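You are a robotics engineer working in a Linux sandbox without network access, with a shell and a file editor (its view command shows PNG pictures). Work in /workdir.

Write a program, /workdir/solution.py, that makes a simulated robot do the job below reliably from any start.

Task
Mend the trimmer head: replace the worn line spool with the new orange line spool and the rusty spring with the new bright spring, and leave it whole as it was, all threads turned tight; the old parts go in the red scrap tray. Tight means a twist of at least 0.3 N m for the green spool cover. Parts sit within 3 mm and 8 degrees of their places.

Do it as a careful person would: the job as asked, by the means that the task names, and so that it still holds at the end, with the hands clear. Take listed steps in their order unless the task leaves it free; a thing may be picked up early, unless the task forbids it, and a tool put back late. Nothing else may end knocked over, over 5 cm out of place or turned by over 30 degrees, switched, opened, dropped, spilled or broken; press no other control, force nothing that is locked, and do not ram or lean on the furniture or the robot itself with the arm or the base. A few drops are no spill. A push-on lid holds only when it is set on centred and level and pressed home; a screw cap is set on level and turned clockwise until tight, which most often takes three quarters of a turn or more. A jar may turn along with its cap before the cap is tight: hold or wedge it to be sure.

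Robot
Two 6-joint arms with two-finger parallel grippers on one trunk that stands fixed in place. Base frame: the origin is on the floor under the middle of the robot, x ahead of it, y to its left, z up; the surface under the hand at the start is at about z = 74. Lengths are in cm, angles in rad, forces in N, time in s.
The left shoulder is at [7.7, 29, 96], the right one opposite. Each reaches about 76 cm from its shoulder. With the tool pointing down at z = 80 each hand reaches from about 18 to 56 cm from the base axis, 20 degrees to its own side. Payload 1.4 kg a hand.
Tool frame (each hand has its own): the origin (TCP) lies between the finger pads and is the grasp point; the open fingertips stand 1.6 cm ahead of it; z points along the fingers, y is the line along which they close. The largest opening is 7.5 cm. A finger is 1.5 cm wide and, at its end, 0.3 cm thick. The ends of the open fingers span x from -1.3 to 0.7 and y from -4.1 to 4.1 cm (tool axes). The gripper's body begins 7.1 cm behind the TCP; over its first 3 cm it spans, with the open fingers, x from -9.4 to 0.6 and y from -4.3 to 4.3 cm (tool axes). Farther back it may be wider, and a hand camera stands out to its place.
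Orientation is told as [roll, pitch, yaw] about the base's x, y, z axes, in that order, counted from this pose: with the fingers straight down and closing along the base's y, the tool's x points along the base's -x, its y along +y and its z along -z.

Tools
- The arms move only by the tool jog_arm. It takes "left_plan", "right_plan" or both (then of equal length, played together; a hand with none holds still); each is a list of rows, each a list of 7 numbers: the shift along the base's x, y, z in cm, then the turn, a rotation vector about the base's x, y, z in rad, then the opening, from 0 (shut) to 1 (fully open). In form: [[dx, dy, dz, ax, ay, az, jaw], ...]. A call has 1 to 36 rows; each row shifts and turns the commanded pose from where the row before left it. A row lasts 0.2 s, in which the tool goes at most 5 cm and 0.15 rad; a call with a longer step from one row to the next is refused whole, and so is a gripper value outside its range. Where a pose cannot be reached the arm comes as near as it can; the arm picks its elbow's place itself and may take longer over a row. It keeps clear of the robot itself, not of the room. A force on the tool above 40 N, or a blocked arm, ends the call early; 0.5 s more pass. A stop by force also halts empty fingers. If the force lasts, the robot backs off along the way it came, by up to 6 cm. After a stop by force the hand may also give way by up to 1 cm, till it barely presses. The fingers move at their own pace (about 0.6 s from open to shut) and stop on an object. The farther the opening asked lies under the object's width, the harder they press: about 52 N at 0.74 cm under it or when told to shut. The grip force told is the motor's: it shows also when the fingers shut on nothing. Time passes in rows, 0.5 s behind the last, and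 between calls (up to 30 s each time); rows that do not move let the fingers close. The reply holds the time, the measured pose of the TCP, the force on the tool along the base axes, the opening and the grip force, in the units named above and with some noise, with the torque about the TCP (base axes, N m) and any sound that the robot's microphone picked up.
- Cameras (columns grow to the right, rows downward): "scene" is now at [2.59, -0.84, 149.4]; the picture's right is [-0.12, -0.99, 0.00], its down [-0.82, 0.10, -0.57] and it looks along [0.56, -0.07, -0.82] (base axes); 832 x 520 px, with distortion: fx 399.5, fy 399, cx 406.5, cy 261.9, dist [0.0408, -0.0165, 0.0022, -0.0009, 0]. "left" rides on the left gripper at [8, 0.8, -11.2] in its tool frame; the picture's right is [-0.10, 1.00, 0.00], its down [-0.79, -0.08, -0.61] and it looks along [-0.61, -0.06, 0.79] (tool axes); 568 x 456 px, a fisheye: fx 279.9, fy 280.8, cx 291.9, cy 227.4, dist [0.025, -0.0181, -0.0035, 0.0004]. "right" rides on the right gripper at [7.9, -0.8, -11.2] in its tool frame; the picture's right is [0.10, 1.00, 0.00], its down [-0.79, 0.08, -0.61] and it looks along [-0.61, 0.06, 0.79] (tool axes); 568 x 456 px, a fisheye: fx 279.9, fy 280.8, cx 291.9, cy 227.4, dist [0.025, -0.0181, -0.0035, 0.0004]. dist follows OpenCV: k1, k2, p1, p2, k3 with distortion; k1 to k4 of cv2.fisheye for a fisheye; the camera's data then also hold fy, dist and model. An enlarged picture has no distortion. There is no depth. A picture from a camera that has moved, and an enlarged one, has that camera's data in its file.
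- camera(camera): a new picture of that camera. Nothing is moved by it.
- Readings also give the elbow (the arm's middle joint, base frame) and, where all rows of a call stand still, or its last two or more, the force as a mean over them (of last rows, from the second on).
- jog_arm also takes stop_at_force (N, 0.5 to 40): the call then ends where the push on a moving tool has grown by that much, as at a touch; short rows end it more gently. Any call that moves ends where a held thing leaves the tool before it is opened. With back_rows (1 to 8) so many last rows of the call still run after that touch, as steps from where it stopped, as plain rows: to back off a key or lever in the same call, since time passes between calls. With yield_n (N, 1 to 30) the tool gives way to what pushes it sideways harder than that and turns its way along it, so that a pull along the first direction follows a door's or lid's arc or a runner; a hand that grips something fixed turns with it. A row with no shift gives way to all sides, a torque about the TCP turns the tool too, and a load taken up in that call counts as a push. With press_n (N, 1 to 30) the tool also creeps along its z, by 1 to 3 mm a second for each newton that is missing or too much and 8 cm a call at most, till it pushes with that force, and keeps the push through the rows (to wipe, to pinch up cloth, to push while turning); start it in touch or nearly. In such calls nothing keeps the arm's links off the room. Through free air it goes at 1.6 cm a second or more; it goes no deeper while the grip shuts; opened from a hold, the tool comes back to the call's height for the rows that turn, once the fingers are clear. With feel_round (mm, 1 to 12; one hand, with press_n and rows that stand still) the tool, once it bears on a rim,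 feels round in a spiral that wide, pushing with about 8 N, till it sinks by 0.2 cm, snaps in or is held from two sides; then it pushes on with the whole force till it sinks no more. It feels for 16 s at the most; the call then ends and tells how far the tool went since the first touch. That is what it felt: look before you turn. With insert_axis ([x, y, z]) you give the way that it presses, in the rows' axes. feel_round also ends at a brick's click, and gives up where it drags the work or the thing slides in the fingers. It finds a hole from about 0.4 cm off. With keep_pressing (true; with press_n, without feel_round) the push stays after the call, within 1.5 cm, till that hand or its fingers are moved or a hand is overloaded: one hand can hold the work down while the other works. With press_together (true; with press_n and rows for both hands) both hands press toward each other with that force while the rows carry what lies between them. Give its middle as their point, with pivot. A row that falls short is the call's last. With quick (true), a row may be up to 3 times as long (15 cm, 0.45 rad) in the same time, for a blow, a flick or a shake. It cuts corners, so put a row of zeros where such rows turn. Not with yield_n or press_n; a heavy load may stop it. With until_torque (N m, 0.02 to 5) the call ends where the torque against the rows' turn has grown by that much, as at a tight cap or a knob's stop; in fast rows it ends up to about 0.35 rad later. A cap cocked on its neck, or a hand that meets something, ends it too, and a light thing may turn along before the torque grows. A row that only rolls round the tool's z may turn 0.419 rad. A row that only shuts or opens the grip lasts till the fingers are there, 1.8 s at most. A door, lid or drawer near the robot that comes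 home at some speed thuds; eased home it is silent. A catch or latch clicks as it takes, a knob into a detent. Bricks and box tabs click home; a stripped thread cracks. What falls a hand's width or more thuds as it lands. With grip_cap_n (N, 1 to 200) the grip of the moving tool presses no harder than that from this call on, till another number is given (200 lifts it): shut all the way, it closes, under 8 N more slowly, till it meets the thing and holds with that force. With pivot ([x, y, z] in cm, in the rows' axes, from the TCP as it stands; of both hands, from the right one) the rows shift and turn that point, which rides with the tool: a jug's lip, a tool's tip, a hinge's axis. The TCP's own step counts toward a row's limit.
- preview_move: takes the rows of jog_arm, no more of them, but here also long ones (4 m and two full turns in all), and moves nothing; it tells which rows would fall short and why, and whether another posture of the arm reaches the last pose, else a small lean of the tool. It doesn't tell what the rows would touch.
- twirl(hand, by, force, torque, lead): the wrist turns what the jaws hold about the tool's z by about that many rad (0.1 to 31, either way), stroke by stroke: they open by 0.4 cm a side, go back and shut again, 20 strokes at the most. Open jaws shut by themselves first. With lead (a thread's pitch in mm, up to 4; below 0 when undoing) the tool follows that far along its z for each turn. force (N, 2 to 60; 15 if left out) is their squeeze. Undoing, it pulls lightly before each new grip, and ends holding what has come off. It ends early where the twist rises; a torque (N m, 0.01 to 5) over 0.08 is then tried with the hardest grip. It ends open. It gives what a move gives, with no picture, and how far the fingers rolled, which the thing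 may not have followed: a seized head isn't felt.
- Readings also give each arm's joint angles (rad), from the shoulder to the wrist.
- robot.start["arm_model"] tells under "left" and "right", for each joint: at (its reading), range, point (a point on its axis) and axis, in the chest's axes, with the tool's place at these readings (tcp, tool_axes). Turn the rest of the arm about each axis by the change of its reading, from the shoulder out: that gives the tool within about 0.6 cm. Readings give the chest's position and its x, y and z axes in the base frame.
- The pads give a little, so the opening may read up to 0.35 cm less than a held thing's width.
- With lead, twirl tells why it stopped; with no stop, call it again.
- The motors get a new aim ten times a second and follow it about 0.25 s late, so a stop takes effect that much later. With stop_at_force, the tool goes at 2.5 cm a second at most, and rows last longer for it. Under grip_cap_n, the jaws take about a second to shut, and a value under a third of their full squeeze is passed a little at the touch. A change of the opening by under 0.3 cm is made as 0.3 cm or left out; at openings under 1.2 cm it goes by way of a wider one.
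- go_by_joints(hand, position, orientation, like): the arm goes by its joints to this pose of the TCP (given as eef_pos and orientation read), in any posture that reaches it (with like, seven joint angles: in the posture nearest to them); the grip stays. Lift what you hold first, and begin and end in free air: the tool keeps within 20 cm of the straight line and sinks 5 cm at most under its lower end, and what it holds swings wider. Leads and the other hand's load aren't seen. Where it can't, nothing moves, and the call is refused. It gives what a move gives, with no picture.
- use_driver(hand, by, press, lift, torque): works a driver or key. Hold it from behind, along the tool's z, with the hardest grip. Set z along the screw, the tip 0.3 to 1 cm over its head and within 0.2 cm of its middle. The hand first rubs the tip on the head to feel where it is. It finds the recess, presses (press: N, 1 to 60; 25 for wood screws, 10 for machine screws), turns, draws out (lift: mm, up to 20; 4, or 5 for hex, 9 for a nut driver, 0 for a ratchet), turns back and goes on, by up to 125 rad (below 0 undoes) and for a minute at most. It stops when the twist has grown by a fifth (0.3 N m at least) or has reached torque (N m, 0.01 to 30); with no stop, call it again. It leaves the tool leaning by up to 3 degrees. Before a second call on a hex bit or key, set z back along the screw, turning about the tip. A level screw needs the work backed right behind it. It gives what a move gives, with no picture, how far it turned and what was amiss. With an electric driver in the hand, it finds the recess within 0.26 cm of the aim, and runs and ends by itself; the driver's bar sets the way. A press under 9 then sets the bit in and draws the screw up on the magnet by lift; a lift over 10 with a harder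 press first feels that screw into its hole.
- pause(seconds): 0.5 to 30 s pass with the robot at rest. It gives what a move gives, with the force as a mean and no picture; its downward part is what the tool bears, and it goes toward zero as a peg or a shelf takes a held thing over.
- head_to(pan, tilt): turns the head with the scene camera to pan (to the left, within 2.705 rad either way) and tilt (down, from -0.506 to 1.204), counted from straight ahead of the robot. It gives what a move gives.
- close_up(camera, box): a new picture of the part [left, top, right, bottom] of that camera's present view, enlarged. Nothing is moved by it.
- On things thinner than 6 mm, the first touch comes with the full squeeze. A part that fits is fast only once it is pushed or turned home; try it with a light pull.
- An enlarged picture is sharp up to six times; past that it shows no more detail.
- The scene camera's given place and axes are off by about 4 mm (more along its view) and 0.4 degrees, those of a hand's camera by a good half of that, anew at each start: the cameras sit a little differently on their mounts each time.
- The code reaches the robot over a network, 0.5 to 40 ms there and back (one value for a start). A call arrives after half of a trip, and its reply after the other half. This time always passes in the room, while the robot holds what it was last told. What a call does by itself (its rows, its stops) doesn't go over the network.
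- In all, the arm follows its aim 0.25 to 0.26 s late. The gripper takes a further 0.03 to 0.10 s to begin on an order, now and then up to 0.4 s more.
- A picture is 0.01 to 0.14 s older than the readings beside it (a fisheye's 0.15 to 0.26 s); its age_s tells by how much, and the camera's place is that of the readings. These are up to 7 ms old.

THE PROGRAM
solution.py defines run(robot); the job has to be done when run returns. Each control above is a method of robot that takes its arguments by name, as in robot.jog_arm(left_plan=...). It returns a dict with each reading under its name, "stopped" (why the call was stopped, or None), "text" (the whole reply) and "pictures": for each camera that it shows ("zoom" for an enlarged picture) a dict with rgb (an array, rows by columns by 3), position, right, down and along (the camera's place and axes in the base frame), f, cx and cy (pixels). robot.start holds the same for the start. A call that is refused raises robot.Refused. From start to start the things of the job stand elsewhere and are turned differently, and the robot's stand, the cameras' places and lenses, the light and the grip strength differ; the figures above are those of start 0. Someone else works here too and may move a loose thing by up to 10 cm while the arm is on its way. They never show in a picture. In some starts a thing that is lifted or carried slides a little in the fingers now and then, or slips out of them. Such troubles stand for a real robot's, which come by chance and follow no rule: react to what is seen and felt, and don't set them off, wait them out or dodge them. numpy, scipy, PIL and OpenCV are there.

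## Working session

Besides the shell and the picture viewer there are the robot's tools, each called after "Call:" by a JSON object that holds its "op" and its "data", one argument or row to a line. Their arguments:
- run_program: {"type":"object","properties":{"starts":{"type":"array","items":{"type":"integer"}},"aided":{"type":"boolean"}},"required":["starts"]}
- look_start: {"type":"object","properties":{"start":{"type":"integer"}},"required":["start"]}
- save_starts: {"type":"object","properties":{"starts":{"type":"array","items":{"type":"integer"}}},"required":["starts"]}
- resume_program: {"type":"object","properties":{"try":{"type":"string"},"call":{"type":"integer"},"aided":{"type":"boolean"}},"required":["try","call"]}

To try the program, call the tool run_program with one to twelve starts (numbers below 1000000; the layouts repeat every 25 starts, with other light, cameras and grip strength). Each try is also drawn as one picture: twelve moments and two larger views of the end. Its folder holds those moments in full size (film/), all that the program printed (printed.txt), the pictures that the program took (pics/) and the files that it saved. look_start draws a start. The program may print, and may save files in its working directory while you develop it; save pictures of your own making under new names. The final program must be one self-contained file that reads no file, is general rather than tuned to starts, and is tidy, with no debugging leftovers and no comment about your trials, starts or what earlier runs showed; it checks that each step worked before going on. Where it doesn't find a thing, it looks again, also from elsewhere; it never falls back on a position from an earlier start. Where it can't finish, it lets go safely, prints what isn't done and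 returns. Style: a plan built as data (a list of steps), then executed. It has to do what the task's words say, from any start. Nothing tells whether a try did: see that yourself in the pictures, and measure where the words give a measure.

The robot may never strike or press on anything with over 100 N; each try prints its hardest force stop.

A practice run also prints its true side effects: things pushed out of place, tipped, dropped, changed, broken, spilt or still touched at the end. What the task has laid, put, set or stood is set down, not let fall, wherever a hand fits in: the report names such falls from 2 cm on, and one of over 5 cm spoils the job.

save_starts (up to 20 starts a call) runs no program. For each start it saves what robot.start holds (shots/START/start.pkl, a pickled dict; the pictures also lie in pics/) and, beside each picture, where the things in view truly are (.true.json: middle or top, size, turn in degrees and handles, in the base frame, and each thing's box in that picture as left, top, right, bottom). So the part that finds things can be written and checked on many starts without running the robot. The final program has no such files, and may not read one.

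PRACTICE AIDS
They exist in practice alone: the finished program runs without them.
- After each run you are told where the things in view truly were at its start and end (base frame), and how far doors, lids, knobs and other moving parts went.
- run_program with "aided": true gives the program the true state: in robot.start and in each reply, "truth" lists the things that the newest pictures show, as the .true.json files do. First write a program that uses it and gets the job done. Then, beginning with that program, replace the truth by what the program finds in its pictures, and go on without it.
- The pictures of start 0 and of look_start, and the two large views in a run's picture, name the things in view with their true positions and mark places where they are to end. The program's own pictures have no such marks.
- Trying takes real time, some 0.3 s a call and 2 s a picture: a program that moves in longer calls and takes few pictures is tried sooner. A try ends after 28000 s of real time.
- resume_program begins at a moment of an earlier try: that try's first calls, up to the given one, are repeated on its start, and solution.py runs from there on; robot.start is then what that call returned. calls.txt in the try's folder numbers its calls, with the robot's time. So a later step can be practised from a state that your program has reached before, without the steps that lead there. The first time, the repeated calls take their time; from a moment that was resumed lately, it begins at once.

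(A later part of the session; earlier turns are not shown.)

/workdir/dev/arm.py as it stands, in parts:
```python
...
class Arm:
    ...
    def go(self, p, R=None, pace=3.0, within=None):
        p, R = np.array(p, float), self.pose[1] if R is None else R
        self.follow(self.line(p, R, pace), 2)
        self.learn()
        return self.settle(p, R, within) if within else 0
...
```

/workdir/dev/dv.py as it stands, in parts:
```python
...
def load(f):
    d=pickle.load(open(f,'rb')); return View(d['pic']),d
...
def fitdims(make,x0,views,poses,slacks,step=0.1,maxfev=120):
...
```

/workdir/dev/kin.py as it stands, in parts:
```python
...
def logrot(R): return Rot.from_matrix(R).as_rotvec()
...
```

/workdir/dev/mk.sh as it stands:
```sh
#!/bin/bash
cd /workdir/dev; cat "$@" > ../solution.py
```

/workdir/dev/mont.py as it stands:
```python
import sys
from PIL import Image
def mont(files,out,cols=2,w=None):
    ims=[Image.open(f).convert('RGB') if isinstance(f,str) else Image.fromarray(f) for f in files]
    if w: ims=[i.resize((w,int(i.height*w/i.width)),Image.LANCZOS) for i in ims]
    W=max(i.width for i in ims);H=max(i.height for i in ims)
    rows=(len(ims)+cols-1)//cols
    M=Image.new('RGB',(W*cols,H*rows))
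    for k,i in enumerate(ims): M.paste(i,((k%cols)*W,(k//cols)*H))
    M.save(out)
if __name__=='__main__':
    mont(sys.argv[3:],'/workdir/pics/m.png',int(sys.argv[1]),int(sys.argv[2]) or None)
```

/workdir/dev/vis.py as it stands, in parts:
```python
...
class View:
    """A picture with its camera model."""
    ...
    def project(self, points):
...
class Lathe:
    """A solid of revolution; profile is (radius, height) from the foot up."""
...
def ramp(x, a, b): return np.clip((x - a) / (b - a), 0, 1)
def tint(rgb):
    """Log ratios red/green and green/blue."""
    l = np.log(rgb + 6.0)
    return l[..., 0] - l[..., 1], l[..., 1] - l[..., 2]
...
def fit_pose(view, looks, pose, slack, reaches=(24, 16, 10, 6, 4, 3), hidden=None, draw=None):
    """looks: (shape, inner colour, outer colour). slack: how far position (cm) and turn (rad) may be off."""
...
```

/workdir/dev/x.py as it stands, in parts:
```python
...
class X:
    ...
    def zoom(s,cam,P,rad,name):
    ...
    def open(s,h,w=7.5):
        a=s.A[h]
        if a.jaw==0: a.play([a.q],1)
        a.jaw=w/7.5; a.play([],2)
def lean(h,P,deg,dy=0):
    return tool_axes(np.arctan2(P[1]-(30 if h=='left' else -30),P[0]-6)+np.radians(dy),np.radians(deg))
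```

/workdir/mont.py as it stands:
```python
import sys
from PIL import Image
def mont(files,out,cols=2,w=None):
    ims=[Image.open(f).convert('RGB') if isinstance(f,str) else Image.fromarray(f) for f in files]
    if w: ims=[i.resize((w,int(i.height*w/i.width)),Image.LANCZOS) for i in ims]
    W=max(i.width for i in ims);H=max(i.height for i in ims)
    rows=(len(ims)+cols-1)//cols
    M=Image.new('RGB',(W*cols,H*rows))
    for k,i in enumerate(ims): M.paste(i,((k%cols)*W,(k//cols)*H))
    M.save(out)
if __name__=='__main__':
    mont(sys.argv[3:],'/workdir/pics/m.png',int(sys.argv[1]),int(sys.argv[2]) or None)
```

```bash
cd /workdir; ls shots/0 shots/0/pics runs/014_start1 | head -90; python3 - <<'E'
import json,glob
for s in range(25):
    T=json.load(open(glob.glob(f'/workdir/shots/{s}/pics/*scene.true.json')[0]))
    if s==0: print(json.dumps(T)[:3000])
    T=T if isinstance(T,list) else T.get('things',T)
    print(s,[(t['name'][:10],[round(c) for c in t['centre'][:2]],round(t['yaw'])) for t in T if 'centre' in t and not any(k in t['name'] for k in ('worn','rusty','board','hous'))])
E
```

```text
runs/014_start1:
bright_a.pkl
bright_a.png
bright_b.pkl
bright_b.png
bright_c.pkl
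bright_c.png
bright_d.pkl
bright_d.png
bright_e.pkl
bright_e.png
bright_f.pkl
bright_f.png
bright_g.pkl
bright_g.png
bright_h.pkl
bright_h.png
bright_s.pkl
bright_s.png
calls.txt
cover_a.pkl
cover_a.png
cover_f.pkl
cover_f.png
f0.pkl
f0.png
film
film.png
orange_a.pkl
orange_a.png
orange_b.pkl
orange_b.png
orange_c.pkl
orange_c.png
orange_d.pkl
orange_d.png
orange_e.pkl
orange_e.png
orange_f.pkl
orange_f.png
orange_g.pkl
orange_g.png
orange_h.pkl
orange_h.png
orange_s.pkl
orange_s.png
pics
printed.txt
solution.py

shots/0:
pics
start.pkl

shots/0/pics:
000_left.json
000_left.png
000_left.true.json
000_right.json
000_right.png
000_right.true.json
000_scene.json
000_scene.png
000_scene.true.json
{"time_s": 0.0, "things": [{"name": "bright spring", "centre": [48.6, 27.4, 75.4], "size": [1.9, 1.9, 2.8], "yaw": 79.0, "tilt": 0, "foot_top_z": [74.0, 76.8]}, {"name": "orange line spool", "centre": [62.1, 15.1, 76.9], "size": [7.0, 7.0, 5.8], "yaw": 174.0, "tilt": 0, "foot_top_z": [74.0, 79.8]}, {"name": "green spool cover", "centre": [51.0, 3.0, 80.2], "size": [8.9, 8.9, 3.2], "yaw": -90.0, "tilt": 0, "foot_top_z": [78.6, 81.8], "box": [340, 246, 382, 285]}, {"name": "worn line spool", "centre": [51.0, 3.0, 80.1], "size": [7.0, 7.0, 5.8], "yaw": -90.0, "tilt": 0, "foot_top_z": [77.2, 83.1], "box": [351, 250, 368, 265]}, {"name": "trimmer scrap", "top": [54.5, -35.0, 74.4], "size": [19.4, 14.4], "yaw": -90.0}, {"name": "red scrap tray", "centre": [54.5, -35.0, 75.5], "size": [20.0, 15.0, 3.0], "yaw": -90.0, "tilt": 0, "foot_top_z": [74.0, 77.0], "box": [490, 215, 581, 280]}]}
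0 [('bright spr', [49, 27], 79), ('orange lin', [62, 15], 174), ('green spoo', [51, 3], -90), ('red scrap ', [54, -35], -90)]
1 [('bright spr', [45, 21], -151), ('orange lin', [43, 30], -113), ('green spoo', [51, 3], -90)]
2 [('bright spr', [44, 14], 8), ('orange lin', [50, 36], -77), ('green spoo', [51, 3], -90)]
3 [('bright spr', [51, 22], 81), ('orange lin', [46, 30], -85), ('green spoo', [51, 3], -90)]
4 [('bright spr', [50, 47], 24), ('orange lin', [40, 18], -143), ('green spoo', [51, 13], -90), ('red scrap ', [54, -25], -90)]
5 [('orange lin', [42, 16], 169), ('green spoo', [51, 3], -90)]
6 [('bright spr', [54, 13], -54), ('orange lin', [55, 27], -1), ('green spoo', [51, -7], -90)]
7 [('bright spr', [58, 29], 130), ('orange lin', [35, 37], -112), ('green spoo', [51, 3], -90)]
8 [('bright spr', [46, 17], -89), ('orange lin', [72, 35], -40), ('green spoo', [51, 3], -90), ('red scrap ', [54, -35], -90)]
9 [('bright spr', [50, 46], 130), ('orange lin', [36, 19], -44), ('green spoo', [51, 13], -90), ('red scrap ', [54, -25], -90)]
10 [('bright spr', [45, 32], 120), ('orange lin', [37, 16], 158), ('green spoo', [51, 3], -90)]
11 [('bright spr', [53, 17], -69), ('orange lin', [50, 25], 31), ('green spoo', [51, 3], -90)]
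12 [('bright spr', [54, 34], -105), ('orange lin', [58, 25], 53), ('green spoo', [51, 3], -90), ('red scrap ', [54, -35], -90)]
13 [('bright spr', [41, -4], -93), ('orange lin', [63, 23], 7), ('green spoo', [51, -12], -90), ('red scrap ', [54, -50], -90), ('leaflet', [73, -14], -97)]
14 [('bright spr', [36, 5], -64), ('orange lin', [55, 4], -108), ('green spoo', [51, -17], -90), ('red scrap ', [54, -55], -90)]
15 [('bright spr', [30, 18], 94), ('orange lin', [65, 30], -96), ('green spoo', [51, 13], -90), ('red scrap ', [54, -25], -90)]
16 [('bright spr', [44, 30], -138), ('orange lin', [54, 24], -134), ('green spoo', [51, 3], -90), ('red scrap ', [54, -35], -90)]
17 [('bright spr', [53, 25], -172), ('orange lin', [51, 33], 85), ('green spoo', [51, 13], -90), ('red scrap ', [54, -25], -90)]
18 [('bright spr', [50, 36], -150), ('orange lin', [44, 25], -135), ('green spoo', [51, 13], -90), ('red scrap ', [54, -25], -90)]
19 [('bright spr', [44, 24], 166), ('orange lin', [56, 21], 18), ('green spoo', [51, -7], -90), ('red scrap ', [54, -45], -90)]
20 [('bright spr', [37, 6], -166), ('orange lin', [52, 4], 150), ('green spoo', [51, -12], -90), ('red scrap ', [54, -50], -90)]
21 [('bright spr', [50, 14], 32), ('orange lin', [59, 30], -64), ('green spoo', [51, 3], -90)]
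22 [('bright spr', [40, 16], 36), ('orange lin', [67, 27], 40), ('green spoo', [51, 13], -90), ('red scrap ', [54, -25], -90)]
23 [('bright spr', [53, 39], -111), ('orange lin', [57, 23], 153), ('green spoo', [51, -7], -90)]
24 [('bright spr', [43, 11], 124), ('orange lin', [53, 21], -60), ('green spoo', [51, -7], -90)]
```

View /workdir/start0/pics/000_scene.png

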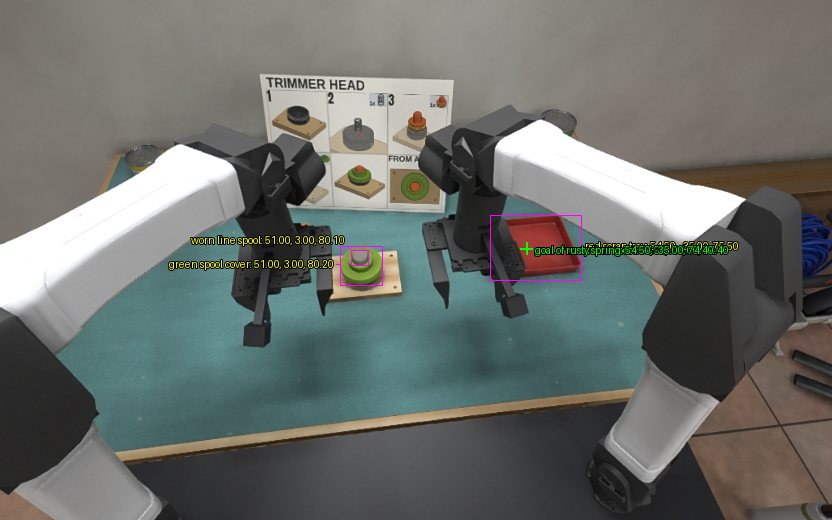

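```bash
cd /workdir/dev; cat > e9.py <<'E'
def run(robot):
    x=X(robot)
    for h,s in(('left',1),('right',-1)):
        P=np.array([20,47*s,100.]); x.A[h].go(P,lean(h,P,0),pace=4.5)
    robot.head_to(pan=0.0,tilt=0.95)
    r=robot.camera(camera='scene'); pic=r['pictures']['scene']; x.full['scene']=View(pic)
    pickle.dump(dict(pic=pic,truth=r['truth']),open('full.pkl','wb')); Image.fromarray(pic['rgb']).save('full.png')
    T={t['name']:t for t in r['truth']}
    for n,k,rad in(('bright spring','spring',5),('orange line spool','spool',8),('green spool cover','head',12)):
        if n in T: x.zoom('scene',np.array(T[n]['centre'])-[0,0,3*(k=='head')],rad,k)
    x.zoom('scene',np.array([46,22,74.]),28,'tile')
E
./mk.sh kin.py base.py model.py vis.py arm.py x.py e9.py; python3 - <<'E'
import pickle,glob
for f in ['bright_s','bright_a','orange_a','f0','orange_s']:
    d=pickle.load(open(f'/workdir/runs/014_start1/{f}.pkl','rb')); p=d['pic']; print(f,p['rgb'].shape,p['f'],[k for k in p])
E
```

```text
bright_s (518, 832, 3) 5006.7 ['position', 'right', 'down', 'along', 'f', 'cx', 'cy', 'age_s', 'rgb']
bright_a (568, 568, 3) 1280.1 ['position', 'right', 'down', 'along', 'f', 'cx', 'cy', 'age_s', 'rgb']
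orange_a (568, 568, 3) 611.4 ['position', 'right', 'down', 'along', 'f', 'cx', 'cy', 'age_s', 'rgb']
f0 (568, 568, 3) 536.2 ['position', 'right', 'down', 'along', 'f', 'cx', 'cy', 'age_s', 'rgb']
orange_s (518, 832, 3) 3286.5 ['position', 'right', 'down', 'along', 'f', 'cx', 'cy', 'age_s', 'rgb']
```

Call:
{"op": "run_program", "data": {
  "starts": [0,1,2,3,4,5,6,7,8,9,10,11],
  "aided": true
}}

```text
start 0: the program ran to its end; ended at 9 s after 8 calls; force stops 0; side effects: none; picture: runs/018_start0/film.png
truly, at the start (base frame, cm): bright spring middle [48.6, 27.4, 75.4], turned 79.0 degrees; orange line spool middle [62.1, 15.1, 76.9], turned 174.0 degrees; green spool cover middle [51.0, 3.0, 80.2], turned -90.0 degrees; worn line spool middle [51.0, 3.0, 80.1], turned -90.0 degrees; trimmer scrap top [54.5, -35.0, 74.4], turned -90.0 degrees; red scrap tray middle [54.5, -35.0, 75.5], turned -90.0 degrees
truly, at the end (base frame, cm): bright spring middle [48.6, 27.4, 75.4], turned 79.0 degrees; orange line spool middle [62.1, 15.1, 76.9], turned 174.0 degrees; green spool cover middle [51.0, 3.0, 80.2], turned -90.0 degrees; worn line spool middle [51.0, 3.0, 80.1], turned -90.0 degrees; trimmer scrap top [54.5, -35.0, 74.4], turned -90.0 degrees; red scrap tray middle [54.5, -35.0, 75.5], turned -90.0 degrees

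start 1: the program ran to its end; ended at 9 s after 8 calls; force stops 0; side effects: none; picture: runs/018_start1/film.png
truly, at the start (base frame, cm): bright spring middle [45.1, 21.1, 75.4], turned -151.0 degrees; orange line spool middle [43.1, 29.8, 76.9], turned -113.0 degrees; green spool cover middle [51.0, 3.0, 80.2], turned -90.0 degrees; worn line spool middle [51.0, 3.0, 80.1], turned -90.0 degrees; trimmer scrap top [54.5, -35.0, 74.4], turned -90.0 degrees
truly, at the end (base frame, cm): bright spring middle [45.1, 21.1, 75.4], turned -151.0 degrees; orange line spool middle [43.1, 29.8, 76.9], turned -113.0 degrees; green spool cover middle [51.0, 3.0, 80.2], turned -90.0 degrees; worn line spool middle [51.0, 3.0, 80.1], turned -90.0 degrees; trimmer scrap top [54.5, -35.0, 74.4], turned -90.0 degrees; red scrap tray middle [54.5, -35.0, 75.5], turned -90.0 degrees

start 2: the program ran to its end; ended at 9 s after 8 calls; force stops 0; side effects: none; picture: runs/018_start2/film.png
truly, at the start (base frame, cm): bright spring middle [44.1, 13.5, 75.4], turned 8.0 degrees; orange line spool middle [50.5, 36.5, 76.9], turned -77.0 degrees; green spool cover middle [51.0, 3.0, 80.2], turned -90.0 degrees; worn line spool middle [51.0, 3.0, 80.1], turned -90.0 degrees; trimmer scrap top [54.5, -35.0, 74.4], turned -90.0 degrees
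truly, at the end (base frame, cm): bright spring middle [44.1, 13.5, 75.4], turned 8.0 degrees; orange line spool middle [50.5, 36.5, 76.9], turned -77.0 degrees; green spool cover middle [51.0, 3.0, 80.2], turned -90.0 degrees; worn line spool middle [51.0, 3.0, 80.1], turned -90.0 degrees; trimmer scrap top [54.5, -35.0, 74.4], turned -90.0 degrees; red scrap tray middle [54.5, -35.0, 75.5], turned -90.0 degrees

start 3: the program ran to its end; ended at 9 s after 8 calls; force stops 0; side effects: none; picture: runs/018_start3/film.png
truly, at the start (base frame, cm): bright spring middle [51.3, 22.0, 75.4], turned 81.0 degrees; orange line spool middle [45.8, 29.6, 76.9], turned -85.0 degrees; green spool cover middle [51.0, 3.0, 80.2], turned -90.0 degrees; worn line spool middle [51.0, 3.0, 80.1], turned -90.0 degrees; trimmer scrap top [54.5, -35.0, 74.4], turned -90.0 degrees
truly, at the end (base frame, cm): bright spring middle [51.3, 22.0, 75.4], turned 81.0 degrees; orange line spool middle [45.8, 29.6, 76.9], turned -85.0 degrees; green spool cover middle [51.0, 3.0, 80.2], turned -90.0 degrees; worn line spool middle [51.0, 3.0, 80.1], turned -90.0 degrees; trimmer scrap top [54.5, -35.0, 74.4], turned -90.0 degrees; red scrap tray middle [54.5, -35.0, 75.5], turned -90.0 degrees

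start 4: the program ran to its end; ended at 10 s after 8 calls; force stops 0; side effects: none; picture: runs/018_start4/film.png
truly, at the start (base frame, cm): bright spring middle [50.2, 47.2, 75.4], turned 24.0 degrees; orange line spool middle [40.1, 18.5, 76.9], turned -143.0 degrees; green spool cover middle [51.0, 13.0, 80.2], turned -90.0 degrees; worn line spool middle [51.0, 13.0, 80.1], turned -90.0 degrees; trimmer scrap top [54.5, -25.0, 74.4], turned -90.0 degrees; red scrap tray middle [54.5, -25.0, 75.5], turned -90.0 degrees
truly, at the end (base frame, cm): bright spring middle [50.2, 47.2, 75.4], turned 24.0 degrees; orange line spool middle [40.1, 18.5, 76.9], turned -143.0 degrees; green spool cover middle [51.0, 13.0, 80.2], turned -90.0 degrees; worn line spool middle [51.0, 13.0, 80.1], turned -90.0 degrees; trimmer scrap top [54.5, -25.0, 74.4], turned -90.0 degrees

start 5: the program ran to its end; ended at 9 s after 8 calls; force stops 0; side effects: none; picture: runs/018_start5/film.png
truly, at the start (base frame, cm): orange line spool middle [42.0, 16.5, 76.9], turned 169.0 degrees; green spool cover middle [51.0, 3.0, 80.2], turned -90.0 degrees; worn line spool middle [51.0, 3.0, 80.1], turned -90.0 degrees; trimmer scrap top [54.5, -35.0, 74.4], turned -90.0 degrees
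truly, at the end (base frame, cm): bright spring middle [63.3, 28.4, 75.4], turned 150.0 degrees; orange line spool middle [42.0, 16.5, 76.9], turned 169.0 degrees; green spool cover middle [51.0, 3.0, 80.2], turned -90.0 degrees; worn line spool middle [51.0, 3.0, 80.1], turned -90.0 degrees; trimmer scrap top [54.5, -35.0, 74.4], turned -90.0 degrees; red scrap tray middle [54.5, -35.0, 75.5], turned -90.0 degrees

start 6: the program ran to its end; ended at 9 s after 8 calls; force stops 0; side effects: none; picture: runs/018_start6/film.png
truly, at the start (base frame, cm): bright spring middle [54.5, 13.4, 75.4], turned -54.0 degrees; orange line spool middle [55.4, 27.1, 76.9], turned -1.0 degrees; green spool cover middle [51.0, -7.0, 80.2], turned -90.0 degrees; worn line spool middle [51.0, -7.0, 80.1], turned -90.0 degrees; trimmer scrap top [54.5, -45.0, 74.4], turned -90.0 degrees
truly, at the end (base frame, cm): bright spring middle [54.5, 13.4, 75.4], turned -54.0 degrees; orange line spool middle [55.4, 27.1, 76.9], turned -1.0 degrees; green spool cover middle [51.0, -7.0, 80.2], turned -90.0 degrees; worn line spool middle [51.0, -7.0, 80.1], turned -90.0 degrees; trimmer scrap top [54.5, -45.0, 74.4], turned -90.0 degrees; red scrap tray middle [54.5, -45.0, 75.5], turned -90.0 degrees

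start 7: the program ran to its end; ended at 9 s after 8 calls; force stops 0; side effects: none; picture: runs/018_start7/film.png
truly, at the start (base frame, cm): bright spring middle [58.3, 29.4, 75.4], turned 130.0 degrees; orange line spool middle [35.1, 37.0, 76.9], turned -112.0 degrees; green spool cover middle [51.0, 3.0, 80.2], turned -90.0 degrees; worn line spool middle [51.0, 3.0, 80.1], turned -90.0 degrees; trimmer scrap top [54.5, -35.0, 74.4], turned -90.0 degrees
truly, at the end (base frame, cm): bright spring middle [58.3, 29.4, 75.4], turned 130.0 degrees; orange line spool middle [35.1, 37.0, 76.9], turned -112.0 degrees; green spool cover middle [51.0, 3.0, 80.2], turned -90.0 degrees; worn line spool middle [51.0, 3.0, 80.1], turned -90.0 degrees; trimmer scrap top [54.5, -35.0, 74.4], turned -90.0 degrees; red scrap tray middle [54.5, -35.0, 75.5], turned -90.0 degrees

start 8: the program ran to its end; ended at 9 s after 8 calls; force stops 0; side effects: none; picture: runs/018_start8/film.png
truly, at the start (base frame, cm): bright spring middle [45.5, 16.7, 75.4], turned -89.0 degrees; orange line spool middle [72.1, 34.7, 76.9], turned -40.0 degrees; green spool cover middle [51.0, 3.0, 80.2], turned -90.0 degrees; worn line spool middle [51.0, 3.0, 80.1], turned -90.0 degrees; trimmer scrap top [54.5, -35.0, 74.4], turned -90.0 degrees; red scrap tray middle [54.5, -35.0, 75.5], turned -90.0 degrees
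truly, at the end (base frame, cm): bright spring middle [45.5, 16.7, 75.4], turned -89.0 degrees; orange line spool middle [72.1, 34.7, 76.9], turned -40.0 degrees; green spool cover middle [51.0, 3.0, 80.2], turned -90.0 degrees; worn line spool middle [51.0, 3.0, 80.1], turned -90.0 degrees; trimmer scrap top [54.5, -35.0, 74.4], turned -90.0 degrees; red scrap tray middle [54.5, -35.0, 75.5], turned -90.0 degrees

start 9: the program ran to its end; ended at 9 s after 8 calls; force stops 0; side effects: none; picture: runs/018_start9/film.png
truly, at the start (base frame, cm): bright spring middle [50.0, 46.2, 75.4], turned 130.0 degrees; orange line spool middle [36.3, 19.2, 76.9], turned -44.0 degrees; green spool cover middle [51.0, 13.0, 80.2], turned -90.0 degrees; worn line spool middle [51.0, 13.0, 80.1], turned -90.0 degrees; trimmer scrap top [54.5, -25.0, 74.4], turned -90.0 degrees; red scrap tray middle [54.5, -25.0, 75.5], turned -90.0 degrees
truly, at the end (base frame, cm): bright spring middle [50.0, 46.2, 75.4], turned 130.0 degrees; orange line spool middle [36.3, 19.2, 76.9], turned -44.0 degrees; green spool cover middle [51.0, 13.0, 80.2], turned -90.0 degrees; worn line spool middle [51.0, 13.0, 80.1], turned -90.0 degrees; trimmer scrap top [54.5, -25.0, 74.4], turned -90.0 degrees

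start 10: the program ran to its end; ended at 9 s after 8 calls; force stops 0; side effects: none; picture: runs/018_start10/film.png
truly, at the start (base frame, cm): bright spring middle [45.3, 31.9, 75.4], turned 120.0 degrees; orange line spool middle [36.9, 16.3, 76.9], turned 158.0 degrees; green spool cover middle [51.0, 3.0, 80.2], turned -90.0 degrees; worn line spool middle [51.0, 3.0, 80.1], turned -90.0 degrees; trimmer scrap top [54.5, -35.0, 74.4], turned -90.0 degrees
truly, at the end (base frame, cm): bright spring middle [45.3, 31.9, 75.4], turned 120.0 degrees; orange line spool middle [36.9, 16.3, 76.9], turned 158.0 degrees; green spool cover middle [51.0, 3.0, 80.2], turned -90.0 degrees; worn line spool middle [51.0, 3.0, 80.1], turned -90.0 degrees; trimmer scrap top [54.5, -35.0, 74.4], turned -90.0 degrees; red scrap tray middle [54.5, -35.0, 75.5], turned -90.0 degrees

start 11: the program ran to its end; ended at 9 s after 8 calls; force stops 0; side effects: none; picture: runs/018_start11/film.png
truly, at the start (base frame, cm): bright spring middle [52.7, 16.9, 75.4], turned -69.0 degrees; orange line spool middle [50.5, 25.1, 76.9], turned 31.0 degrees; green spool cover middle [51.0, 3.0, 80.2], turned -90.0 degrees; worn line spool middle [51.0, 3.0, 80.1], turned -90.0 degrees; trimmer scrap top [54.5, -35.0, 74.4], turned -90.0 degrees
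truly, at the end (base frame, cm): bright spring middle [52.7, 16.9, 75.4], turned -69.0 degrees; orange line spool middle [50.5, 25.1, 76.9], turned 31.0 degrees; green spool cover middle [51.0, 3.0, 80.2], turned -90.0 degrees; worn line spool middle [51.0, 3.0, 80.1], turned -90.0 degrees; trimmer scrap top [54.5, -35.0, 74.4], turned -90.0 degrees; red scrap tray middle [54.5, -35.0, 75.5], turned -90.0 degrees
```

Call:
{"op": "run_program", "data": {
  "starts": [12,13,14,15,16,17,18,19,20,22,23,24],
  "aided": true
}}

```text
start 12: the program ran to its end; ended at 9 s after 8 calls; force stops 0; side effects: none; picture: runs/019_start12/film.png
truly, at the start (base frame, cm): bright spring middle [53.5, 34.2, 75.4], turned -105.0 degrees; orange line spool middle [57.9, 24.9, 76.9], turned 53.0 degrees; green spool cover middle [51.0, 3.0, 80.2], turned -90.0 degrees; worn line spool middle [51.0, 3.0, 80.1], turned -90.0 degrees; trimmer scrap top [54.5, -35.0, 74.4], turned -90.0 degrees; red scrap tray middle [54.5, -35.0, 75.5], turned -90.0 degrees
truly, at the end (base frame, cm): bright spring middle [53.5, 34.2, 75.4], turned -105.0 degrees; orange line spool middle [57.9, 24.9, 76.9], turned 53.0 degrees; green spool cover middle [51.0, 3.0, 80.2], turned -90.0 degrees; worn line spool middle [51.0, 3.0, 80.1], turned -90.0 degrees; trimmer scrap top [54.5, -35.0, 74.4], turned -90.0 degrees; red scrap tray middle [54.5, -35.0, 75.5], turned -90.0 degrees

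start 13: the program ran to its end; ended at 9 s after 8 calls; force stops 0; side effects: none; picture: runs/019_start13/film.png
truly, at the start (base frame, cm): bright spring middle [40.9, -4.3, 75.4], turned -93.0 degrees; orange line spool middle [62.7, 23.4, 76.9], turned 7.0 degrees; green spool cover middle [51.0, -12.0, 80.2], turned -90.0 degrees; worn line spool middle [51.0, -12.0, 80.1], turned -90.0 degrees; trimmer scrap top [54.5, -50.0, 74.4], turned -90.0 degrees; red scrap tray middle [54.5, -50.0, 75.5], turned -90.0 degrees; leaflet middle [73.1, -13.8, 87.3], turned -97.0 degrees
truly, at the end (base frame, cm): bright spring middle [40.9, -4.3, 75.4], turned -93.0 degrees; orange line spool middle [62.7, 23.4, 76.9], turned 7.0 degrees; green spool cover middle [51.0, -12.0, 80.2], turned -90.0 degrees; worn line spool middle [51.0, -12.0, 80.1], turned -90.0 degrees; trimmer scrap top [54.5, -50.0, 74.4], turned -90.0 degrees; red scrap tray middle [54.5, -50.0, 75.5], turned -90.0 degrees

start 14: the program ran to its end; ended at 10 s after 8 calls; force stops 0; side effects: none; picture: runs/019_start14/film.png
truly, at the start (base frame, cm): bright spring middle [36.0, 5.4, 75.4], turned -64.0 degrees; orange line spool middle [55.1, 3.8, 76.9], turned -108.0 degrees; green spool cover middle [51.0, -17.0, 80.2], turned -90.0 degrees; worn line spool middle [51.0, -17.0, 80.1], turned -90.0 degrees; trimmer scrap top [54.5, -55.0, 74.4], turned -90.0 degrees; red scrap tray middle [54.5, -55.0, 75.5], turned -90.0 degrees
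truly, at the end (base frame, cm): bright spring middle [36.0, 5.4, 75.4], turned -64.0 degrees; orange line spool middle [55.1, 3.8, 76.9], turned -108.0 degrees; green spool cover middle [51.0, -17.0, 80.2], turned -90.0 degrees; worn line spool middle [51.0, -17.0, 80.1], turned -90.0 degrees; trimmer scrap top [54.5, -55.0, 74.4], turned -90.0 degrees; red scrap tray middle [54.5, -55.0, 75.5], turned -90.0 degrees

start 15: the program ran to its end; ended at 9 s after 8 calls; force stops 0; side effects: none; picture: runs/019_start15/film.png
truly, at the start (base frame, cm): bright spring middle [30.1, 17.7, 75.4], turned 94.0 degrees; orange line spool middle [65.0, 29.5, 76.9], turned -96.0 degrees; green spool cover middle [51.0, 13.0, 80.2], turned -90.0 degrees; worn line spool middle [51.0, 13.0, 80.1], turned -90.0 degrees; trimmer scrap top [54.5, -25.0, 74.4], turned -90.0 degrees; red scrap tray middle [54.5, -25.0, 75.5], turned -90.0 degrees
truly, at the end (base frame, cm): bright spring middle [30.1, 17.7, 75.4], turned 94.0 degrees; orange line spool middle [65.0, 29.5, 76.9], turned -96.0 degrees; green spool cover middle [51.0, 13.0, 80.2], turned -90.0 degrees; worn line spool middle [51.0, 13.0, 80.1], turned -90.0 degrees; trimmer scrap top [54.5, -25.0, 74.4], turned -90.0 degrees

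start 16: the program ran to its end; ended at 9 s after 8 calls; force stops 0; side effects: none; picture: runs/019_start16/film.png
truly, at the start (base frame, cm): bright spring middle [43.5, 30.2, 75.4], turned -138.0 degrees; orange line spool middle [54.2, 24.1, 76.9], turned -134.0 degrees; green spool cover middle [51.0, 3.0, 80.2], turned -90.0 degrees; worn line spool middle [51.0, 3.0, 80.1], turned -90.0 degrees; trimmer scrap top [54.5, -35.0, 74.4], turned -90.0 degrees; red scrap tray middle [54.5, -35.0, 75.5], turned -90.0 degrees
truly, at the end (base frame, cm): bright spring middle [43.5, 30.2, 75.4], turned -138.0 degrees; orange line spool middle [54.2, 24.1, 76.9], turned -134.0 degrees; green spool cover middle [51.0, 3.0, 80.2], turned -90.0 degrees; worn line spool middle [51.0, 3.0, 80.1], turned -90.0 degrees; trimmer scrap top [54.5, -35.0, 74.4], turned -90.0 degrees; red scrap tray middle [54.5, -35.0, 75.5], turned -90.0 degrees

start 17: the program ran to its end; ended at 10 s after 8 calls; force stops 0; side effects: none; picture: runs/019_start17/film.png
truly, at the start (base frame, cm): bright spring middle [53.4, 25.0, 75.4], turned -172.0 degrees; orange line spool middle [51.0, 32.8, 76.9], turned 85.0 degrees; green spool cover middle [51.0, 13.0, 80.2], turned -90.0 degrees; worn line spool middle [51.0, 13.0, 80.1], turned -90.0 degrees; trimmer scrap top [54.5, -25.0, 74.4], turned -90.0 degrees; red scrap tray middle [54.5, -25.0, 75.5], turned -90.0 degrees
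truly, at the end (base frame, cm): bright spring middle [53.4, 25.0, 75.4], turned -172.0 degrees; orange line spool middle [51.0, 32.8, 76.9], turned 85.0 degrees; green spool cover middle [51.0, 13.0, 80.2], turned -90.0 degrees; worn line spool middle [51.0, 13.0, 80.1], turned -90.0 degrees; trimmer scrap top [54.5, -25.0, 74.4], turned -90.0 degrees

start 18: the program ran to its end; ended at 10 s after 8 calls; force stops 0; side effects: none; picture: runs/019_start18/film.png
truly, at the start (base frame, cm): bright spring middle [50.1, 35.9, 75.4], turned -150.0 degrees; orange line spool middle [44.4, 25.3, 76.9], turned -135.0 degrees; green spool cover middle [51.0, 13.0, 80.2], turned -90.0 degrees; worn line spool middle [51.0, 13.0, 80.1], turned -90.0 degrees; trimmer scrap top [54.5, -25.0, 74.4], turned -90.0 degrees; red scrap tray middle [54.5, -25.0, 75.5], turned -90.0 degrees
truly, at the end (base frame, cm): bright spring middle [50.1, 35.9, 75.4], turned -150.0 degrees; orange line spool middle [44.4, 25.3, 76.9], turned -135.0 degrees; green spool cover middle [51.0, 13.0, 80.2], turned -90.0 degrees; worn line spool middle [51.0, 13.0, 80.1], turned -90.0 degrees; trimmer scrap top [54.5, -25.0, 74.4], turned -90.0 degrees

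start 19: the program ran to its end; ended at 9 s after 8 calls; force stops 0; side effects: none; picture: runs/019_start19/film.png
truly, at the start (base frame, cm): bright spring middle [43.9, 24.4, 75.4], turned 166.0 degrees; orange line spool middle [56.3, 20.9, 76.9], turned 18.0 degrees; green spool cover middle [51.0, -7.0, 80.2], turned -90.0 degrees; worn line spool middle [51.0, -7.0, 80.1], turned -90.0 degrees; trimmer scrap top [54.5, -45.0, 74.4], turned -90.0 degrees; red scrap tray middle [54.5, -45.0, 75.5], turned -90.0 degrees
truly, at the end (base frame, cm): bright spring middle [43.9, 24.4, 75.4], turned 166.0 degrees; orange line spool middle [56.3, 20.9, 76.9], turned 18.0 degrees; green spool cover middle [51.0, -7.0, 80.2], turned -90.0 degrees; worn line spool middle [51.0, -7.0, 80.1], turned -90.0 degrees; trimmer scrap top [54.5, -45.0, 74.4], turned -90.0 degrees; red scrap tray middle [54.5, -45.0, 75.5], turned -90.0 degrees

start 20: the program ran to its end; ended at 10 s after 8 calls; force stops 0; side effects: none; picture: runs/019_start20/film.png
truly, at the start (base frame, cm): bright spring middle [37.2, 5.5, 75.4], turned -166.0 degrees; orange line spool middle [51.5, 3.7, 76.9], turned 150.0 degrees; green spool cover middle [51.0, -12.0, 80.2], turned -90.0 degrees; worn line spool middle [51.0, -12.0, 80.1], turned -90.0 degrees; trimmer scrap top [54.5, -50.0, 74.4], turned -90.0 degrees; red scrap tray middle [54.5, -50.0, 75.5], turned -90.0 degrees
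truly, at the end (base frame, cm): bright spring middle [37.2, 5.5, 75.4], turned -166.0 degrees; orange line spool middle [51.5, 3.7, 76.9], turned 150.0 degrees; green spool cover middle [51.0, -12.0, 80.2], turned -90.0 degrees; worn line spool middle [51.0, -12.0, 80.1], turned -90.0 degrees; trimmer scrap top [54.5, -50.0, 74.4], turned -90.0 degrees; red scrap tray middle [54.5, -50.0, 75.5], turned -90.0 degrees

start 22: the program ran to its end; ended at 9 s after 8 calls; force stops 0; side effects: none; picture: runs/019_start22/film.png
truly, at the start (base frame, cm): bright spring middle [39.6, 15.9, 75.4], turned 36.0 degrees; orange line spool middle [66.9, 26.8, 76.9], turned 40.0 degrees; green spool cover middle [51.0, 13.0, 80.2], turned -90.0 degrees; worn line spool middle [51.0, 13.0, 80.1], turned -90.0 degrees; trimmer scrap top [54.5, -25.0, 74.4], turned -90.0 degrees; red scrap tray middle [54.5, -25.0, 75.5], turned -90.0 degrees
truly, at the end (base frame, cm): bright spring middle [39.6, 15.9, 75.4], turned 36.0 degrees; orange line spool middle [66.9, 26.8, 76.9], turned 40.0 degrees; green spool cover middle [51.0, 13.0, 80.2], turned -90.0 degrees; worn line spool middle [51.0, 13.0, 80.1], turned -90.0 degrees; trimmer scrap top [54.5, -25.0, 74.4], turned -90.0 degrees

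start 23: the program ran to its end; ended at 9 s after 8 calls; force stops 0; side effects: none; picture: runs/019_start23/film.png
truly, at the start (base frame, cm): bright spring middle [53.2, 39.0, 75.4], turned -111.0 degrees; orange line spool middle [57.1, 23.3, 76.9], turned 153.0 degrees; green spool cover middle [51.0, -7.0, 80.2], turned -90.0 degrees; worn line spool middle [51.0, -7.0, 80.1], turned -90.0 degrees; trimmer scrap top [54.5, -45.0, 74.4], turned -90.0 degrees
truly, at the end (base frame, cm): bright spring middle [53.2, 39.0, 75.4], turned -111.0 degrees; orange line spool middle [57.1, 23.3, 76.9], turned 153.0 degrees; green spool cover middle [51.0, -7.0, 80.2], turned -90.0 degrees; worn line spool middle [51.0, -7.0, 80.1], turned -90.0 degrees; trimmer scrap top [54.5, -45.0, 74.4], turned -90.0 degrees; red scrap tray middle [54.5, -45.0, 75.5], turned -90.0 degrees

start 24: the program ran to its end; ended at 9 s after 8 calls; force stops 0; side effects: none; picture: runs/019_start24/film.png
truly, at the start (base frame, cm): bright spring middle [43.4, 11.3, 75.4], turned 124.0 degrees; orange line spool middle [53.2, 20.9, 76.9], turned -60.0 degrees; green spool cover middle [51.0, -7.0, 80.2], turned -90.0 degrees; worn line spool middle [51.0, -7.0, 80.1], turned -90.0 degrees; trimmer scrap top [54.5, -45.0, 74.4], turned -90.0 degrees
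truly, at the end (base frame, cm): bright spring middle [43.4, 11.3, 75.4], turned 124.0 degrees; orange line spool middle [53.2, 20.9, 76.9], turned -60.0 degrees; green spool cover middle [51.0, -7.0, 80.2], turned -90.0 degrees; worn line spool middle [51.0, -7.0, 80.1], turned -90.0 degrees; trimmer scrap top [54.5, -45.0, 74.4], turned -90.0 degrees; red scrap tray middle [54.5, -45.0, 75.5], turned -90.0 degrees
```

```bash
cd /workdir; python3 mont.py 3 640 runs/018_start{0,4,5,6,7,8,9,10,11}/full.png
```

```text
(no output)
```

View /workdir/pics/m.png

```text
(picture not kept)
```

```bash
cd /workdir/dev; cat > t4.py <<'E'
exec(open('dv.py').read())
import collections
S=collections.defaultdict(list)
def samp(v,P):
    u=v.project(np.array(P,float)); ok=np.all((u>2)&(u<v.size-3),axis=1)
    if not ok.any(): return None
    return cv2.remap(v.rgb,u[ok][None].astype(np.float32),None,cv2.INTER_LINEAR)[0]
a=np.linspace(2.2,4.1,9); arc=np.c_[np.cos(a),np.sin(a),0*a]
for d in sorted(glob.glob('/workdir/runs/01[89]_*')):
    v,D=load(d+'/full.pkl'); T={t['name']:np.array(t.get('centre',[0,0,0])) for t in D['truth']}
    vh=load(d+'/head.pkl')[0]; vs=load(d+'/spool.pkl')[0]
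    B=T['green spool cover']*[1,1,0]+[0,0,74]; O=T['orange line spool']*[1,1,0]+[0,0,74]; Y=T['red scrap tray']
    for n,w,P in [('mat',v,[[x,y,74] for x in (28,35,42) for y in(-40,-30,-20)]),('wood',vh,[B+[x,y,1.8] for x in(-3,0,3) for y in(-7,7)]),('woodside',vh,[B+[-5.5,y,0.9] for y in range(-7,8)]),
      ('green',vh,B+3.4*arc+[0,0,6.2]),('greenside',vh,B+4.4*arc+[0,0,5.2]),('grey',vh,B+0.7*arc+[0,0,9.05]),('housing',vh,B+4*arc+[0,0,3.2]),
      ('orange',vs,O+2.6*arc+[0,0,2.44]),('line',vs,O+3.3*arc+[0,0,1.0]),('lowfl',vs,O+3.5*arc+[0,0,0.15]),('knob',vs,O+1.6*arc+[0,0,4]),('red',v,[Y+[x,y,-1.1] for x in(-3,0,3) for y in(-5,0,5)])]:
        c=samp(w,P); rg,gb=tint(c); S[n].append(np.c_[rg,gb,c.mean(1)])
for n,l in S.items():
    l=np.vstack(l); print('%10s'%n,'rg',np.percentile(l[:,0],[1,50,99]),'gb',np.percentile(l[:,1],[1,50,99]),'I',np.percentile(l[:,2],[1,50,99]))
E
python3 t4.py; cd ..; python3 mont.py 4 480 runs/018_start{0,4,8,9}/spool.png runs/018_start{0,4,8,9}/spring.png runs/018_start{0,4,8,9}/head.png runs/014_start1/orange_{a,b,d,e}.png
```

```text
Traceback (most recent call last):
  File "/workdir/dev/t4.py", line 12, in <module>
    B=T['green spool cover']*[1,1,0]+[0,0,74]; O=T['orange line spool']*[1,1,0]+[0,0,74]; Y=T['red scrap tray']
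                                                                                            ~^^^^^^^^^^^^^^^^^^
KeyError: 'red scrap tray'
```

View /workdir/pics/m.png

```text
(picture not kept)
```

```bash
cd /workdir/dev; sed -i "s/Y=T\['red scrap tray'\]/Y=B+[3.5,-38,1.5]/" t4.py; python3 t4.py; cat > t5.py <<'E'
exec(open('dv.py').read())
def is_orange(rgb):
    rg,gb=tint(rgb); return ramp(rg+gb,0.75,1.0)*ramp(rg,0.02,0.12)
views=[];poses=[]
for f in ['018_start0/spool','018_start8/spool','018_start9/spool','014_start1/orange_a','014_start1/orange_b']:
    v,D=load(f'/workdir/runs/{f}.pkl'); c=[t['centre'] for t in D['truth'] if 'orange' in t['name']][0]
    views.append(v); poses.append((np.array(c)-[0,0,2.9],np.eye(3)))
make=lambda x:[(Lathe([(3.5,0),(3.5,x[0]),(x[1],x[0]),(x[1],x[2]-x[0]),(3.5,x[2]-x[0]),(3.5,x[2]),(x[3],x[2]),(x[3],x[4]),(x[5],5.85)]),is_orange,is_mat)]
sl=[[1,1,1,.02,.02,.001]]*3+[[1,1,1,.06,.06,.001]]*2
x=fitdims(make,[0.25,3.28,2.44,1.6,5.4,1.35],views,poses,sl,0.08,200)
ims=[]
for v,p,s in zip(views,poses,sl):
    im=v.rgb.astype(np.uint8).copy(); f=fit_pose(v,make(x),p,s,(40,30,16,10,6,4,3),draw=im); print(f['p']-p[0],np.degrees(logrot(f['R'])),f['share'],f['rms']); ims.append(im)
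Image.fromarray(np.hstack([ims[1][:,150:700],ims[4][:518]])).save('/workdir/pics/m.png')
E
time python3 t5.py
```

```text
       mat rg [-0.38 -0.33 -0.28] gb [-0.02  0.03  0.09] I [ 79.9  113.21 138.88]
      wood rg [-0.26  0.15  0.24] gb [0.05 0.27 0.48] I [ 95.91 164.87 204.03]
  woodside rg [-0.3   0.12  0.18] gb [0.01 0.32 0.44] I [ 46.93  76.53 189.93]
     green rg [-0.31 -0.2  -0.14] gb [0.82 0.91 1.42] I [ 54.63 108.69 126.78]
 greenside rg [-0.28 -0.21  0.24] gb [0.21 0.9  1.15] I [ 39.83  73.28 133.4 ]
      grey rg [-0.01  0.04  0.09] gb [0.04 0.09 0.2 ] I [ 85.18 130.37 146.59]
   housing rg [-0.29  0.13  0.26] gb [0.17 0.31 1.03] I [ 31.04  57.58 131.51]
    orange rg [-0.02  0.67  0.86] gb [0.16 0.96 1.49] I [ 60.73 102.43 134.37]
      line rg [-0.31  0.22  0.74] gb [0.02 0.97 1.76] I [ 48.82  88.64 136.63]
     lowfl rg [-0.35  0.15  0.72] gb [0.01 0.27 2.01] I [ 51.67  84.99 123.96]
      knob rg [0.6  0.71 0.92] gb [0.69 1.09 1.57] I [ 59.6   81.42 130.55]
       red rg [0.85 0.96 1.11] gb [0.06 0.12 0.21] I [ 67.67  86.21 100.73]
dims [0.281, 3.401, 2.341, 1.693, 5.282, 1.307] 0.6226652654494729
[ 0.01  0.26 -0.05] [ 0.49 -0.32  0.  ] 0.9415204678362573 0.5475034052499538
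[ 0.19  0.81 -0.08] [ 0.4  -0.51  0.  ] 0.8469945355191257 0.5693343334047436
[ 0.01  0.26 -0.14] [-0.17  0.32  0.  ] 0.9554140127388535 0.3793130521781835
[ 0.07  0.6  -0.15] [ 0.9  -0.13 -0.  ] 0.9171597633136095 0.40281090047774604
[ 0.02  0.59 -0.14] [ 1.02  0.12 -0.  ] 0.875 0.393366491369769
real	0m22.628s
user	0m19.022s
sys	0m3.800s
```

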